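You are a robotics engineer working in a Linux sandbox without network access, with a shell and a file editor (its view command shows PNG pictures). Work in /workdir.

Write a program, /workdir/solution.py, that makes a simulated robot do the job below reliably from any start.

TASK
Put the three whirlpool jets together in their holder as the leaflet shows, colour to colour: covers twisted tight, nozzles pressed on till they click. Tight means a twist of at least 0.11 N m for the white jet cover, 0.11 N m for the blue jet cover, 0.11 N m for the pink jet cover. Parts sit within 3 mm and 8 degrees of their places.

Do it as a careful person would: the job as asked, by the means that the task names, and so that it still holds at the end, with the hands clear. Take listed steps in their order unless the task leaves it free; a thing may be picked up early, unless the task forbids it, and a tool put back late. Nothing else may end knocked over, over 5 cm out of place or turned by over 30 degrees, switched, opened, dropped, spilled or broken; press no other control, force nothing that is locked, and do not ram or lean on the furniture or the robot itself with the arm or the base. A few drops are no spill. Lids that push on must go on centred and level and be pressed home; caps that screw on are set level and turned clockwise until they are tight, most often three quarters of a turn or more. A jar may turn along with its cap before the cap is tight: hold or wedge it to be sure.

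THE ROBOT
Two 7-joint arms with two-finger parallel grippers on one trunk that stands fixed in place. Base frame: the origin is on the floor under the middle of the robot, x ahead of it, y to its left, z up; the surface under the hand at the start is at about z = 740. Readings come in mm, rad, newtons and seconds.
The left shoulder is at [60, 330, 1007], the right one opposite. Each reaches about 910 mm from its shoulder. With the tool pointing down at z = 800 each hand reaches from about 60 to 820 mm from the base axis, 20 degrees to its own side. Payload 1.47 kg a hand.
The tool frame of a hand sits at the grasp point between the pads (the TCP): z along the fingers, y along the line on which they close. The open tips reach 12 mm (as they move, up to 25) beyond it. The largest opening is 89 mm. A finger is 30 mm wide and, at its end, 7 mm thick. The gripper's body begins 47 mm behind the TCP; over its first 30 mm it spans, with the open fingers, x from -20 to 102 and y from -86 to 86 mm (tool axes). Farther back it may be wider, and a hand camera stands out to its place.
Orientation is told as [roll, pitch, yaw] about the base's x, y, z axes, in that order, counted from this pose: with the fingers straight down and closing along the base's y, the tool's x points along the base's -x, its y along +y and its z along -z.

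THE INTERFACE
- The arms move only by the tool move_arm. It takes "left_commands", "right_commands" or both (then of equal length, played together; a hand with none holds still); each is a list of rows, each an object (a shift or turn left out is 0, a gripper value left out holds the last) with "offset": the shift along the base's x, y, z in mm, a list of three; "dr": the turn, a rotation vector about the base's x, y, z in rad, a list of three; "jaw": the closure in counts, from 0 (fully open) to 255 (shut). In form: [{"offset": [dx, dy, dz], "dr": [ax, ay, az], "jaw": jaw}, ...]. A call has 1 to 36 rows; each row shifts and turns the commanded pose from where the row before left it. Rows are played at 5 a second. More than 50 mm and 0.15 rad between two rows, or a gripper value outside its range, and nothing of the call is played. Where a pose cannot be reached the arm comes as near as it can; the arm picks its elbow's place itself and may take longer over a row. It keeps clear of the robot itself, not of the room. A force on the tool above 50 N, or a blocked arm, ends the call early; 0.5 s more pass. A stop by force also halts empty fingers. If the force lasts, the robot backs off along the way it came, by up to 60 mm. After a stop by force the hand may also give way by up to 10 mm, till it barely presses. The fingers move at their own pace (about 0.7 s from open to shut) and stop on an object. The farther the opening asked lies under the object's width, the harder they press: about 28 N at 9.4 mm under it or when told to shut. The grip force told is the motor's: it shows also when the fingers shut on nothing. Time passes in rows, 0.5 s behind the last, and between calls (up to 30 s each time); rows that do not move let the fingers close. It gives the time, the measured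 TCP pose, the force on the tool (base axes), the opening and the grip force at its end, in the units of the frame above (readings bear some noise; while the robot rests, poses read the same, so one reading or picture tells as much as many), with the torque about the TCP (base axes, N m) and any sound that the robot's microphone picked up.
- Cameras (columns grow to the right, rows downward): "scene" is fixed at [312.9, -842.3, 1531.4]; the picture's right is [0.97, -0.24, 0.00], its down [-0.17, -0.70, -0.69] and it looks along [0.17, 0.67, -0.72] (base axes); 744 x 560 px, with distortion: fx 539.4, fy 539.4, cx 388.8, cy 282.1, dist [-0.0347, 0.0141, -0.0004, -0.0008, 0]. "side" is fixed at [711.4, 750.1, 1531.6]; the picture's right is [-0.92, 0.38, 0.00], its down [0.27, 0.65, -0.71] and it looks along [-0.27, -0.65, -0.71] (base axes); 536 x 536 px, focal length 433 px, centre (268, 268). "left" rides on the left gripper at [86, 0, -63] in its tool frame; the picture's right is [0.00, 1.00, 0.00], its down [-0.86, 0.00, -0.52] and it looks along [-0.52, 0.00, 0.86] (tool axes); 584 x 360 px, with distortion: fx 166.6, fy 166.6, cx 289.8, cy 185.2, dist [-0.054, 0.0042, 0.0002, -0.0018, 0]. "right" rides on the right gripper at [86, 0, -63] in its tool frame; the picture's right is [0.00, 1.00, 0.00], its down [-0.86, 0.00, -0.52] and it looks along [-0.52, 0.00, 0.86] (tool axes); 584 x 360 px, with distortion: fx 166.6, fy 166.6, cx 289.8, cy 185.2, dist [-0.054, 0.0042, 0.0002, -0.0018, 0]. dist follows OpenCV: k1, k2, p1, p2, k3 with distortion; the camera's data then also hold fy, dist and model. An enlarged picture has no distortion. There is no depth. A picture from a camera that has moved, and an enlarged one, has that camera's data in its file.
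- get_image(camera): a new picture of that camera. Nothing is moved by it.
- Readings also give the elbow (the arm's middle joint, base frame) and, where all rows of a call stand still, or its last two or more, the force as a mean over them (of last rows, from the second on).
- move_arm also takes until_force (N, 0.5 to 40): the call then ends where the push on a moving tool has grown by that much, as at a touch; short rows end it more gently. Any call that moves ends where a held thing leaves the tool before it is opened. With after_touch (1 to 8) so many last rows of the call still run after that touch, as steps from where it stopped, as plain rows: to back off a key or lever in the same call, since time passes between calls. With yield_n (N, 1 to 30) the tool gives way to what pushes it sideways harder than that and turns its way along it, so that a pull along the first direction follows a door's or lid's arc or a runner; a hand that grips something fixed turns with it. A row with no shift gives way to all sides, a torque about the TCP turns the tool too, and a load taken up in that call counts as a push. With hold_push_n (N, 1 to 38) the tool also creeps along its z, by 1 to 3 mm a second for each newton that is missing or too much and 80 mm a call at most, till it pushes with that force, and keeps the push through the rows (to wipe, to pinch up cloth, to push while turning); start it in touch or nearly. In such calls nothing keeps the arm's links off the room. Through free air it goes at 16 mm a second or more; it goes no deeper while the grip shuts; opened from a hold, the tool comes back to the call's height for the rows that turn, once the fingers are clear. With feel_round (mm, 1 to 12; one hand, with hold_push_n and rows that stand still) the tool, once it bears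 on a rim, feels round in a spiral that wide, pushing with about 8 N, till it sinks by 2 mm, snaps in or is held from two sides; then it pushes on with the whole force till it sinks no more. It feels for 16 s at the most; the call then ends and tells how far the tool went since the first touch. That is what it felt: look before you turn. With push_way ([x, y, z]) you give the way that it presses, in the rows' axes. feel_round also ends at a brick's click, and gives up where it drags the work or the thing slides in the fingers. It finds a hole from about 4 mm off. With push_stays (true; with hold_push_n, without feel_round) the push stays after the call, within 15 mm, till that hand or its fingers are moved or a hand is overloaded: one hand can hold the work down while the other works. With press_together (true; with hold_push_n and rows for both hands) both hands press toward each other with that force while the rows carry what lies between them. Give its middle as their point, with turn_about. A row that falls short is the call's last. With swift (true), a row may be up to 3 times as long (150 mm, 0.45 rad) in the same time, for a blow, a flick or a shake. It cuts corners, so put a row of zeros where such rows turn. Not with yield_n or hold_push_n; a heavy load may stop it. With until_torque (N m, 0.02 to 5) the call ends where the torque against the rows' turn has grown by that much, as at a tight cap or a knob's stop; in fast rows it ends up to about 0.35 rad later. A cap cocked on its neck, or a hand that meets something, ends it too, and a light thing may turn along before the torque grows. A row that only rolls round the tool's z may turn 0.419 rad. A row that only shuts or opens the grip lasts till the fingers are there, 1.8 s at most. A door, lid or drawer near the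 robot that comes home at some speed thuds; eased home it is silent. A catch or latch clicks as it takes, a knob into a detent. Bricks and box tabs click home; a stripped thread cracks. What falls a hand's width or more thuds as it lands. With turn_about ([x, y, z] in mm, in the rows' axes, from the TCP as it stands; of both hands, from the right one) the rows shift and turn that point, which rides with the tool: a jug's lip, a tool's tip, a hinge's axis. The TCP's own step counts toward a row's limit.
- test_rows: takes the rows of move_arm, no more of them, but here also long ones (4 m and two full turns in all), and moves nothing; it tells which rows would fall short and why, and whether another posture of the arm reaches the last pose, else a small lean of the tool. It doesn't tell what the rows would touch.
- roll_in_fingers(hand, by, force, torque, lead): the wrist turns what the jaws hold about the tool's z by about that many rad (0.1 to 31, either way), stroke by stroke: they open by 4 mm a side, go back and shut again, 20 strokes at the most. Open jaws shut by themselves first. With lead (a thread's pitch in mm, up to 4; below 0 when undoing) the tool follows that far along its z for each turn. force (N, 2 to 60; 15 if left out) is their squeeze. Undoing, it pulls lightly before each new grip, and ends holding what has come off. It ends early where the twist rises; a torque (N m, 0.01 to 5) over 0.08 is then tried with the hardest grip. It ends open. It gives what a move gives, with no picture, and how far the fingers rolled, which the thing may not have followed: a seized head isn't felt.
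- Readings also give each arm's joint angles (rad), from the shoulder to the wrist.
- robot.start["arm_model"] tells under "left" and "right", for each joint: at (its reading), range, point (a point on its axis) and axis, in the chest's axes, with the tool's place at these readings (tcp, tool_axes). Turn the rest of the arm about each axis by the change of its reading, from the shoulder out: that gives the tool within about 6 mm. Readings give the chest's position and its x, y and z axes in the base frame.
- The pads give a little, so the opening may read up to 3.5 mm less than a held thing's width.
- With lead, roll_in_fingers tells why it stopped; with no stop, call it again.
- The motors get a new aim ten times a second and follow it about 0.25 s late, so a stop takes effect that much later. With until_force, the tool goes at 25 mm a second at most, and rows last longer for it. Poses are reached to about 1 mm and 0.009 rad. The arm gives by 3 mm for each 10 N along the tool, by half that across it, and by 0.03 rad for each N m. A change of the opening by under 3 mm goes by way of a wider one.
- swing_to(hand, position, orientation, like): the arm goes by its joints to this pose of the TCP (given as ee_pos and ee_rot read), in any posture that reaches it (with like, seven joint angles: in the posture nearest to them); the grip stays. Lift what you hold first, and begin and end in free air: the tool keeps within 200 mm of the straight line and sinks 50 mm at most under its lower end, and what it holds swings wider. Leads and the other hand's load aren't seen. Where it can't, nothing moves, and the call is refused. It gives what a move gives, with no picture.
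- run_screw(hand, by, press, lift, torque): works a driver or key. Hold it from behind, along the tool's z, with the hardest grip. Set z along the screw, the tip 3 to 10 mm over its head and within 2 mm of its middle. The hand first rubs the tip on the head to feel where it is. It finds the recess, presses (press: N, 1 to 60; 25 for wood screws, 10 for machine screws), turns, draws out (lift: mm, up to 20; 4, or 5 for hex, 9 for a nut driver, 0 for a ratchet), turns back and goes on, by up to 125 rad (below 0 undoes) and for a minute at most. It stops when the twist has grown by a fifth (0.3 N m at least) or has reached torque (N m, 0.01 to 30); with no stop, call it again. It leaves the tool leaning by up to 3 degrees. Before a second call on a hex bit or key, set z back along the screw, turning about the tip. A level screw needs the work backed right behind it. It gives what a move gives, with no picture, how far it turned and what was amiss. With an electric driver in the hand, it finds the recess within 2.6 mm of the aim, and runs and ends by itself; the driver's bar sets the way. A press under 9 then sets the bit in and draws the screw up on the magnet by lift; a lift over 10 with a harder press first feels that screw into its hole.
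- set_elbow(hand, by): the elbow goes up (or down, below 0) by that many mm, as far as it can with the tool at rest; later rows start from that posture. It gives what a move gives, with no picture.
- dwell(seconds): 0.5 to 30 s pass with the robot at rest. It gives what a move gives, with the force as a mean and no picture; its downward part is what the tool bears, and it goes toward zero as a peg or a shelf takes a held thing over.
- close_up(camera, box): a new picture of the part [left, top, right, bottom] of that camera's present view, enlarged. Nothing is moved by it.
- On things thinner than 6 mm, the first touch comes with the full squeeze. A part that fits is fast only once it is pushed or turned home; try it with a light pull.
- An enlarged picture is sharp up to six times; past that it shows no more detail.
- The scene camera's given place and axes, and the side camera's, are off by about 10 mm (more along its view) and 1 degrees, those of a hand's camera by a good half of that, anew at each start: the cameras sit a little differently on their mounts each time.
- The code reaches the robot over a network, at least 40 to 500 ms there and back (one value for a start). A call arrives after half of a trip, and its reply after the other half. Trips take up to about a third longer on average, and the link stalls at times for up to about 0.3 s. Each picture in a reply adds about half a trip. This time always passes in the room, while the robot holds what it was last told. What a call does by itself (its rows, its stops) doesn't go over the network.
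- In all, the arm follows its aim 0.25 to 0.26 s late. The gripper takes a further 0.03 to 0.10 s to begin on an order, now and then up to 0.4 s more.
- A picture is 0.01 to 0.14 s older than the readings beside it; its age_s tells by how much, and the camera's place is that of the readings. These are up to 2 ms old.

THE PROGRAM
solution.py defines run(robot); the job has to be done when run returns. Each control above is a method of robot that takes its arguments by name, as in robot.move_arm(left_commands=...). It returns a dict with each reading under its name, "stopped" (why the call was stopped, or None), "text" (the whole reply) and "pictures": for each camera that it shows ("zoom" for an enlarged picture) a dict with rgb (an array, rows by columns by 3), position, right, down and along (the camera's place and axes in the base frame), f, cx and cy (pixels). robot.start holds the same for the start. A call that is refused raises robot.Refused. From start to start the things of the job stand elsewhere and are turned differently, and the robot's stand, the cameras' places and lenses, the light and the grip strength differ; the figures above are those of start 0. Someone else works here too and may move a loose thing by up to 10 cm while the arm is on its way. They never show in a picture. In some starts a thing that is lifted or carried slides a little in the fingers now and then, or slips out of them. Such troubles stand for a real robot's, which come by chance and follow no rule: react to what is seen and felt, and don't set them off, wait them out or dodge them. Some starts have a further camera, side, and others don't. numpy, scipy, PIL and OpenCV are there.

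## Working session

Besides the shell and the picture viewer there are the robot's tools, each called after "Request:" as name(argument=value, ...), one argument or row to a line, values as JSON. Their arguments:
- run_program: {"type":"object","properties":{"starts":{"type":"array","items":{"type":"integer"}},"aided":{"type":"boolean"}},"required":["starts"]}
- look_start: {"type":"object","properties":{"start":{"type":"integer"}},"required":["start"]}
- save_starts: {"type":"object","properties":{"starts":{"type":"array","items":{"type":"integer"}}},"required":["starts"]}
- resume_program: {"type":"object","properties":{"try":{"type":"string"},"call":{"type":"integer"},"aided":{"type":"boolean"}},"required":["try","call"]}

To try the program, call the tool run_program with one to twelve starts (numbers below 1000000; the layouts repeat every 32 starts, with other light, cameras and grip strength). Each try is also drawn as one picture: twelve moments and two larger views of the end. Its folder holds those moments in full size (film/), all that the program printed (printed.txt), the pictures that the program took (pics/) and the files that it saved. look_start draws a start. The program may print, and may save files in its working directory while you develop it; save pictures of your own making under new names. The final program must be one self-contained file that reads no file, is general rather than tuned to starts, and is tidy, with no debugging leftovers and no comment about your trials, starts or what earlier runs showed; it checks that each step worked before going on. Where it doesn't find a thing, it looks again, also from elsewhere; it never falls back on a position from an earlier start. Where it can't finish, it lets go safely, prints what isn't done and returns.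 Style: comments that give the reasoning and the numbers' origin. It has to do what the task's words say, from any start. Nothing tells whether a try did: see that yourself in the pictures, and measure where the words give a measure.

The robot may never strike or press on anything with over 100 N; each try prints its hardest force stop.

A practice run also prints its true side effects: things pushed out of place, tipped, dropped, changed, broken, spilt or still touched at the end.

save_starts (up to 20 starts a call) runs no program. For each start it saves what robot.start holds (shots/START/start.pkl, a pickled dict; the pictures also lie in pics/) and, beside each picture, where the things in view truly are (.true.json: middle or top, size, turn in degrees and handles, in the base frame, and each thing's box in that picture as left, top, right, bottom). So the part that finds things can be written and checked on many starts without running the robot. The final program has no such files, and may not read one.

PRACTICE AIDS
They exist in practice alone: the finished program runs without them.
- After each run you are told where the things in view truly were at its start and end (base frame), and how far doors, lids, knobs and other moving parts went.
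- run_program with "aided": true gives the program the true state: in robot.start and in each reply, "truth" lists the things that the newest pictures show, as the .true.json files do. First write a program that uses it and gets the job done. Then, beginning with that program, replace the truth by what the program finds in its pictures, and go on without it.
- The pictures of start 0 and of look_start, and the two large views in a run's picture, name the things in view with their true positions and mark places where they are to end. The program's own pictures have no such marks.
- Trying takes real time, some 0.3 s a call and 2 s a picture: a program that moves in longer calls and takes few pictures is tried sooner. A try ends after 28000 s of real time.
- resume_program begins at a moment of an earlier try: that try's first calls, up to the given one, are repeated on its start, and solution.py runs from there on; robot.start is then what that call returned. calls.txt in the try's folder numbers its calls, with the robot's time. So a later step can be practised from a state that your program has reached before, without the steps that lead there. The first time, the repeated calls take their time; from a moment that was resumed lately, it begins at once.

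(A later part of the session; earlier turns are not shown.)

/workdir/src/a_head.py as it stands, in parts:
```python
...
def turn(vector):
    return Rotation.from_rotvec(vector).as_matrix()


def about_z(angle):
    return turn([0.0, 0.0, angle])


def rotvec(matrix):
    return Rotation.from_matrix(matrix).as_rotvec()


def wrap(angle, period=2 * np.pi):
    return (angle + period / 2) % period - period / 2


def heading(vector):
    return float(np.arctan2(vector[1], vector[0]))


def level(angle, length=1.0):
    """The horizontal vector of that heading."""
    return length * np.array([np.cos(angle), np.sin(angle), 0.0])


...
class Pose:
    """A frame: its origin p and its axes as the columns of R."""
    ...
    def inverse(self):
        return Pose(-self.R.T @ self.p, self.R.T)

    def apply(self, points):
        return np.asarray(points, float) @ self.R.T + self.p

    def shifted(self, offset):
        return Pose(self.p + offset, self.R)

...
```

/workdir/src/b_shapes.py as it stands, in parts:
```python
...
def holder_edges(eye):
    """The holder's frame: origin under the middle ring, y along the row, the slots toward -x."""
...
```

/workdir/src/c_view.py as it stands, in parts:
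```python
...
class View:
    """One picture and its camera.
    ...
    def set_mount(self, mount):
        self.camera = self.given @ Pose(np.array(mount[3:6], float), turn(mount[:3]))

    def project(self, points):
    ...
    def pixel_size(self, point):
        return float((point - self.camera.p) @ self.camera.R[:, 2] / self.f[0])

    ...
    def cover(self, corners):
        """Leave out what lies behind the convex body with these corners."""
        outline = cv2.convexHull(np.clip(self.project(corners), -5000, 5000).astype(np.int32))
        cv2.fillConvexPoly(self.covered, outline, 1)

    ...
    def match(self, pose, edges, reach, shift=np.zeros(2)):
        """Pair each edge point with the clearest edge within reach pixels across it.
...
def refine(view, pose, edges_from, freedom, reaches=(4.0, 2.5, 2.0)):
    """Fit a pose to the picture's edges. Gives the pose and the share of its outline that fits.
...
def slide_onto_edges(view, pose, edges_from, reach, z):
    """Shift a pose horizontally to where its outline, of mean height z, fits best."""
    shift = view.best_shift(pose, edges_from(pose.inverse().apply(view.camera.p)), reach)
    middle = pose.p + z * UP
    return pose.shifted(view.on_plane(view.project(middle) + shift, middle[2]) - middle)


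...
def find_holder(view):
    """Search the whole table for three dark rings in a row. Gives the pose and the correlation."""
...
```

View /workdir/work/a.png

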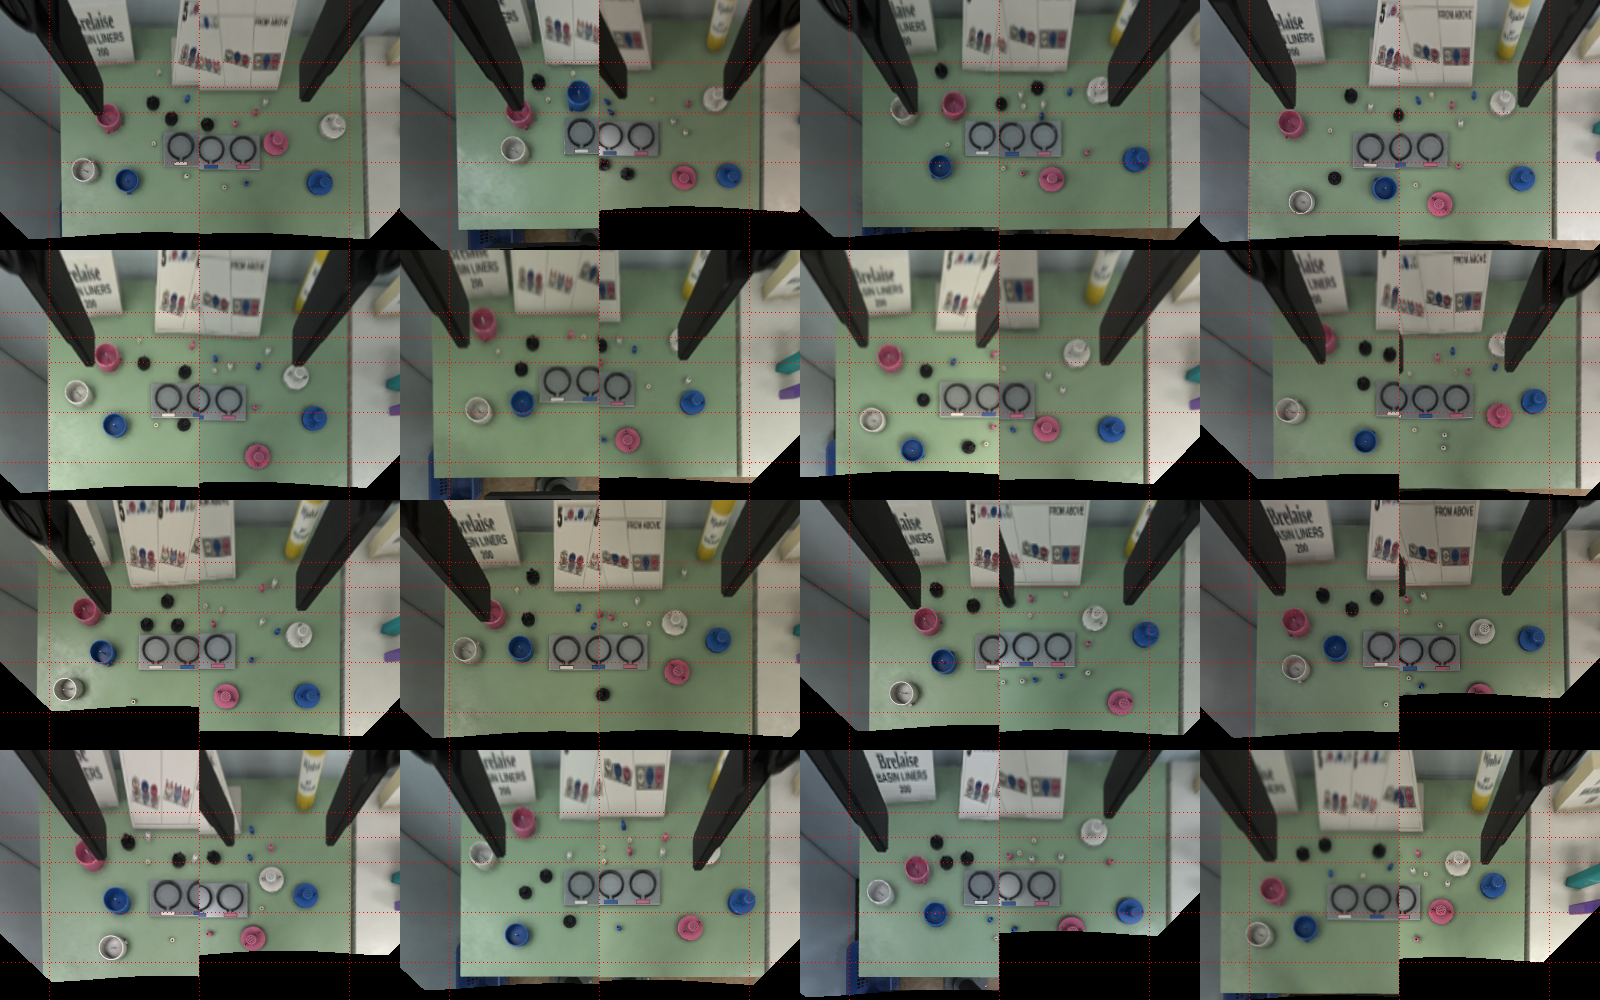

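```bash
cd /workdir/src; cat > d_arm.py <<'EOF'
# ----------------------------------------------------------------------------------------------
# An arm with its gripper and camera
# ----------------------------------------------------------------------------------------------

FULL_GAP = 89.0
FINGER_HALF = 15.0
# Shoulder to wrist. The arm stretches to 630; the rest is kept so that it can still be steered.
WRIST_REACH = 618.0


class Trouble(Exception):
    """A step did not work."""


def tool_axes(yaw, lean=0.0):
    """Fingers down, turned by yaw; lean > 0 tips them away from the camera's side."""
    return about_z(yaw) @ turn([0.0, -lean, 0.0]) @ np.diag([-1.0, 1.0, -1.0])


def tip_depth(gap):
    """How far the tips reach beyond the TCP: they swing on 55 mm links (fitted to table touches)."""
    return 25.3 - 55.0 + np.sqrt(55.0 ** 2 - (gap / 2 - 8.5) ** 2)


def box_corners(x, y, z):
    return np.array([[a, b, c] for a in x for b in y for c in z], float)


def hand_hulls(gap):
    """Fingers, links and body as the corners of convex bodies, in the tool's axes."""
    tip, face = tip_depth(gap), gap / 2
    hulls = [box_corners((-38, 30), (-56, 56), (-75, -47))]
    for side in (1, -1):
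        hulls.append(box_corners((-15, 15), (side * face, side * (face + 7)), (tip - 40, tip)))
        hulls.append(box_corners((-15, 15), (side * face, side * (face + 14)), (tip - 45, tip - 12)))
        hulls.append(np.vstack([box_corners((-19, 19), (side * (face + 2), side * (face + 22)), (tip - 32,)),
                                box_corners((-19, 19), (side * 5, side * (face / 2 + 64)), (-47,))]))
    return hulls


class Arm:
    def __init__(self, link, name):
        self.link, self.name = link, name
        self.side = 1 if name == 'left' else -1
        model = link.robot.start['arm_model'][name]
        self.shoulder = np.array(link.robot.start['chest position']) + model['point'][1]
        self.mount = np.zeros(6)
        self.aim = self.pose

    def reading(self, key):
        return self.link.reply[f'{self.name}_{key}']

    @property
    def pose(self):
        return Pose(np.array(self.reading('ee_pos'), float),
                    Rotation.from_euler('xyz', self.reading('ee_rot')).as_matrix() @ tool_axes(0.0))

    @property
    def gap(self):
        return float(self.reading('finger_gap'))

    def bearing(self, point):
        return heading(point - self.shoulder)

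    def wound(self, pose):
        """About how far the last joint is wound from its near end, 0 to 2 pi, in this pose."""
        yaw = heading(pose.R[:, 1]) - np.pi / 2
        return (self.side * (yaw - self.bearing(pose.p))) % (2 * np.pi)

    def reaches(self, pose):
        """The wrist joint lies 247 behind the TCP and 76 toward the shoulder (from the arm model)."""
        z = pose.R[:, 2]
        flange = pose.p - 247.0 * z - self.shoulder
        outward = level(self.bearing(pose.p))
        outward -= (outward @ z) * z
        wrist = flange - 76.0 * outward / np.linalg.norm(outward)
        return 200.0 < np.linalg.norm(wrist) < WRIST_REACH and 0.15 < self.wound(pose) < 6.0

    def rows_to(self, start, goal, step, winding):
        """Rows from start to goal; the yaw goes the way round that changes the winding as given."""
        yaws = [heading(p.R[:, 1]) - np.pi / 2 for p in (start, goal)]
        sweep = self.side * winding + wrap(self.bearing(goal.p) - self.bearing(start.p))
        sweep += wrap(yaws[1] - yaws[0] - sweep)
        first = about_z(-yaws[0]) @ start.R
        tipping = rotvec(about_z(-yaws[1]) @ goal.R @ first.T)
        count = int(np.ceil(max(np.linalg.norm(goal.p - start.p) / step,
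                                np.hypot(sweep, np.linalg.norm(tipping)) / 0.14, 0.5)))
        axes = [about_z(yaws[0] + s * sweep) @ turn(s * tipping) @ first for s in np.linspace(0, 1, count + 1)]
        return [{'offset': ((goal.p - start.p) / count).tolist(), 'dr': rotvec(b @ a.T).tolist()}
                for a, b in zip(axes, axes[1:])]

    def play(self, rows, **options):
        """Play rows, 36 to a call. Gives the reason of a stop, or None."""
        for first in range(0, len(rows), 36):
            stopped = self.link.call('move_arm', **{f'{self.name}_commands': rows[first:first + 36]},
                                     **options)['stopped']
            if stopped:
                return stopped
        return None

    def move(self, *goals, step=40.0, gap=None, rest=1, **options):
        """Go through the goals in straight lines. Gives the reason of a stop, or None."""
        rows, start = [], self.aim
        wound = self.reading('joint angles')[6] + np.pi
        for goal in goals:
            rows += self.rows_to(start, goal, step, self.wound(goal) - wound)
            start, wound = goal, self.wound(goal)
        rows += [{'offset': [0.0, 0.0, 0.0]} for _ in range(rest)]
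        if gap is not None:
            rows[0]['jaw'] = jaw_counts(gap)
        stopped = self.play(rows, **options)
        # Rows count from the commanded pose, which isn't told. The joints come to rest within a
        # millimetre of it, so it is reckoned along and drawn a little toward each reading.
        now = self.pose
        miss, twist = now.p - start.p, rotvec(now.R @ start.R.T)
        share = 1.0 if stopped or np.linalg.norm(miss) > 3 or np.linalg.norm(twist) > 0.03 else 0.35
        self.aim = Pose(start.p + share * miss, turn(share * twist) @ start.R)
        return stopped

    def go(self, *goals, **options):
        """A move through free air, which has to arrive."""
        stopped = self.move(*goals, **options)
        if not stopped and not self.is_at(goals[-1]):
            stopped = self.move(goals[-1])
        if stopped or not self.is_at(goals[-1]):
            raise Trouble(f'the {self.name} hand did not get through: {stopped or "it fell short"}')

    def is_at(self, goal):
        return np.linalg.norm(self.pose.p - goal.p) < 3 and np.linalg.norm(rotvec(self.pose.R @ goal.R.T)) < 0.03

    def settle(self, goal, within=0.5):
        """Come as near to a pose as the joints' steps of about 1 mm allow."""
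        for _ in range(3):
            miss = goal.apply([0, 0, 25.0]) - self.pose.apply([0, 0, 25.0])
            if np.linalg.norm(miss) < within:
                return
            self.move(goal)

    def set_gap(self, gap):
        self.play([{'jaw': jaw_counts(gap)}])

    def with_hand(self, picture):
        view = View(picture, self.mount)
        for corners in hand_hulls(self.gap):
            # Widened by 0.7 for the blur, or by 10 as long as the camera's place isn't known.
            margin = 0.7 if self.mount.any() else 10.0
            view.cover(self.pose.apply(corners + margin * np.sign(corners - corners.mean(0))))
        return view

    def look(self):
        """The hand camera's whole picture."""
        return self.with_hand(self.link.call('get_image', camera=self.name)['pictures'][self.name])

    def zoom(self, centre, radius):
        """An enlarged picture that holds the ball of that radius round the centre."""
        whole = View(self.link.robot.start['pictures'][self.name])
        at_start = self.link.start_poses[self.name]
        whole.given = self.pose @ at_start.inverse() @ whole.given
        whole.set_mount(self.mount)
        sight = (centre - whole.camera.p) / np.linalg.norm(centre - whole.camera.p)
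        if sight @ whole.camera.R[:, 2] < 0.4:
            raise Trouble('the place is out of the picture')
        across = np.linalg.svd(sight[None])[2][1:]
        pixels = whole.project(centre + arc(radius, 0, count=12)[:, :2] @ across)
        size = np.array(whole.rgb.shape[1::-1], float)
        # Past six times, an enlarged picture shows no more detail.
        half = size / 2 * np.clip(np.max(np.ptp(pixels, axis=0) / size), 1 / 6, 1)
        middle = np.clip((pixels.min(0) + pixels.max(0)) / 2, half, size - half)
        box = [int(round(v)) for v in np.append(middle - half, middle + half)]
        return self.with_hand(self.link.call('close_up', camera=self.name, box=box)['pictures']['zoom'])


def jaw_counts(gap):
    return int(round(np.clip(255 * (1 - gap / FULL_GAP), 0, 255)))


class Link:
    """The robot and its latest readings."""

    def __init__(self, robot):
        self.robot, self.reply = robot, robot.start
        self.arms = [Arm(self, 'left'), Arm(self, 'right')]
        self.start_poses = {arm.name: arm.pose for arm in self.arms}

    def call(self, name, **arguments):
        reply = getattr(self.robot, name)(**arguments)
        if 'left_ee_pos' in reply:
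            self.reply = reply
        return reply


EOF
cat > e_calib.py <<'EOF'
# ----------------------------------------------------------------------------------------------
# The hand cameras sit several mm and half a degree off their given places, which is more than
# the parts' play. The holder, seen from several sides, tells by how much.
# ----------------------------------------------------------------------------------------------

def calibrate(arm, holder):
    """Sets the arm's camera mount. Gives the holder's pose."""
    # The two rings on the arm's own side.
    target = holder.apply([-20.0, 0.0, 0.0]) + [0.0, arm.side * RING_PITCH / 2, 0.0]
    bearing = arm.bearing(target)
    views, matches = [], []
    # Turning the hand tells the camera's sideways error, leaning it the error in height, and
    # a change of distance its error in direction. Rows: winding, lean, height, set-back.
    for wound, lean, height, back in ((0.45, 0.0, 220, 0), (0.45, 0.0, 110, 10), (1.7, 0.0, 110, 10),
                                      (3.1, 0.0, 110, 10), (3.1, -0.5, 120, 40)):
        arm.go(Pose(target - level(bearing, back) + height * UP, tool_axes(bearing + arm.side * wound, lean)),
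               gap=FULL_GAP, rest=2)
        view = arm.zoom(target, 95.0)
        seen = slide_onto_edges(view, holder, holder_edges, 25.0, PLATE_TOP)
        seen, _ = refine(view, seen, holder_edges, SLIDE + SPIN + [[0, 0, 10, 0, 0, 0]], (8.0, 5.0, 3.0))
        seen, share = refine(view, seen, holder_edges, SLIDE + SPIN + RISE + 0.2 * np.array(ROCK).tolist().__len__() * 0 if False else SLIDE + SPIN + RISE + ROCK)
        if share > 0.45:
            views.append(view)
            matches.append(view.match(seen, holder_edges(seen.inverse().apply(view.camera.p)), 2.0))
            holder = adjust(arm, holder, views, matches)
    if len(views) < 4:
        raise Trouble(f'the {arm.name} camera did not see the holder well enough')
    matches = []
    for view in views:
        view.set_mount(arm.mount)
        matches.append(view.match(holder, holder_edges(holder.inverse().apply(view.camera.p)), 2.0))
    return adjust(arm, holder, views, matches)


def adjust(arm, holder, views, matches):
    """Find the mount and the holder's pose that fit all views at once."""
    def placed(x):
        return Pose(x[6:9], about_z(x[9]))

    def misfit(x):
        errors = []
        for view, pairs in zip(views, matches):
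            view.set_mount(x[:6])
            errors.append(view.misfit(placed(x), pairs))
        # What the task says of the mount, and of the table's height, keeps the first fits sane.
        return np.concatenate(errors + [x[:3] / 0.02, x[3:6] / 10.0, [(x[8] - TABLE) / 1.0]])

    x = least_squares(misfit, np.concatenate([arm.mount, holder.p, [holder.yaw]]), x_scale='jac',
                      loss='soft_l1', f_scale=0.5, max_nfev=40).x
    arm.mount = x[:6]
    return placed(x)


EOF
python3 - <<'EOF'
import re
s=open('e_calib.py').read()
s=s.replace("SLIDE + SPIN + RISE + 0.2 * np.array(ROCK).tolist().__len__() * 0 if False else SLIDE + SPIN + RISE + ROCK","SLIDE + SPIN + RISE + ROCK")
open('e_calib.py','w').write(s)
EOF
cd ../work; cat > dbg.py <<'EOF'


# ---- development only
import pickle as _pk, traceback as _tb, time as _tm
_LOG=[]; _NP=[0]
_call0=Link.call
def _call(self,name,**a):
    r=_call0(self,name,**a)
    _LOG.append((name,a,{k:v for k,v in r.items() if k!='pictures'},list(r.get('pictures',{}))))
    if r.get('pictures'): _NP[0]+=1
    if name=='move_arm':
        h='left' if 'left_commands' in a else 'right'
        extra=[l for l in r['text'].split('\n') if not l.startswith(('clock','left_','right_','chest')) and 'joints allow' not in l]
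        o={k:v for k,v in a.items() if 'commands' not in k}
        print('  #%d t%.0f %s n%d %s p%s r%s F%s M%s gap %.1f/%.0f j7 %.2f %s'%(len(_LOG),r['clock'],h[0],len(a[h+'_commands']),o or '',r[h+'_ee_pos'],r[h+'_ee_rot'],r.get(h+'_mean force',r[h+'_contact_force']),r[h+'_moment'][2],r[h+'_finger_gap'],r[h+'_grasp_force'],r[h+'_joint angles'][6],' | '.join(extra)[:260]))
    elif r.get('pictures'): print('  #%d pic %d %s'%(len(_LOG),_NP[0],name))
    return r
Link.call=_call
def _save(robot):
    _pk.dump(({k:v for k,v in robot.start.items() if k!='pictures'},_LOG),open('log.pkl','wb'))
EOF
cat > build.sh <<'EOF'
#!/bin/bash
# build.sh [main.py] : dev build; no argument: final build
cd /workdir
cat src/[a-y]_*.py > solution.py
if [ -n "$1" ]; then cat work/dbg.py "work/$1" >> solution.py; fi
python3 -c "import ast;ast.parse(open('solution.py').read())" && wc -l solution.py
EOF
chmod +x build.sh
cat > m1.py <<'EOF'
def run(robot):
  try:
    link=Link(robot); L,R=link.arms
    holder,sc=max((find_holder(View(robot.start['pictures'][a.name])) for a in link.arms),key=lambda x:x[1])
    park=lambda a: Pose(np.array([340,a.side*430,960.]),tool_axes(a.side*0.8))
    for a,b in ((L,R),(R,L)):
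        b.go(park(b))
        holder=calibrate(a,holder)
        print('CAL',a.name,np.round(a.mount,4),np.round(holder.p,2),round(holder.yaw,4))
        for x,y,z,lean in ((-90,140,210,0),(-90,420,210,0),(170,420,200,0.25),(150,140,200,0.25)):
            p=holder.p+[x,a.side*y,z]
            g=Pose(p,tool_axes(a.bearing(p)+a.side*0.3,lean))
            while not a.reaches(g): g=g.shifted(level(a.bearing(p),-10))
            a.go(g); a.look()
            a.zoom(holder.p+[-150 if x<0 else 170,a.side*y,0],150)
    # the hand's shape
    L.go(Pose(np.array([450,120,900.]),tool_axes(0.0)),gap=25)
    R.go(Pose(np.array([450,-150,980.]),tool_axes(-1.57+3.14,0.0)) if False else Pose(np.array([400,-200,950.]),tool_axes(0.1)))
    for c in ('scene',):
        v=View(robot.start['pictures'][c])
        for yaw in (0,1.57):
            L.go(Pose(np.array([450,120,900.]),tool_axes(yaw)))
            u=v.project(np.array([450,120,980.])); w=170/v.pixel_size(np.array([450,120,980.]))
            link.call('close_up',camera=c,box=[int(max(u[0]-w*1.33,0)),int(max(u[1]-w,0)),int(min(u[0]+w*1.33,744)),int(min(u[1]+w,560))])
  finally: _save(robot)
EOF
./build.sh m1.py
```

```text
695 solution.py
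```

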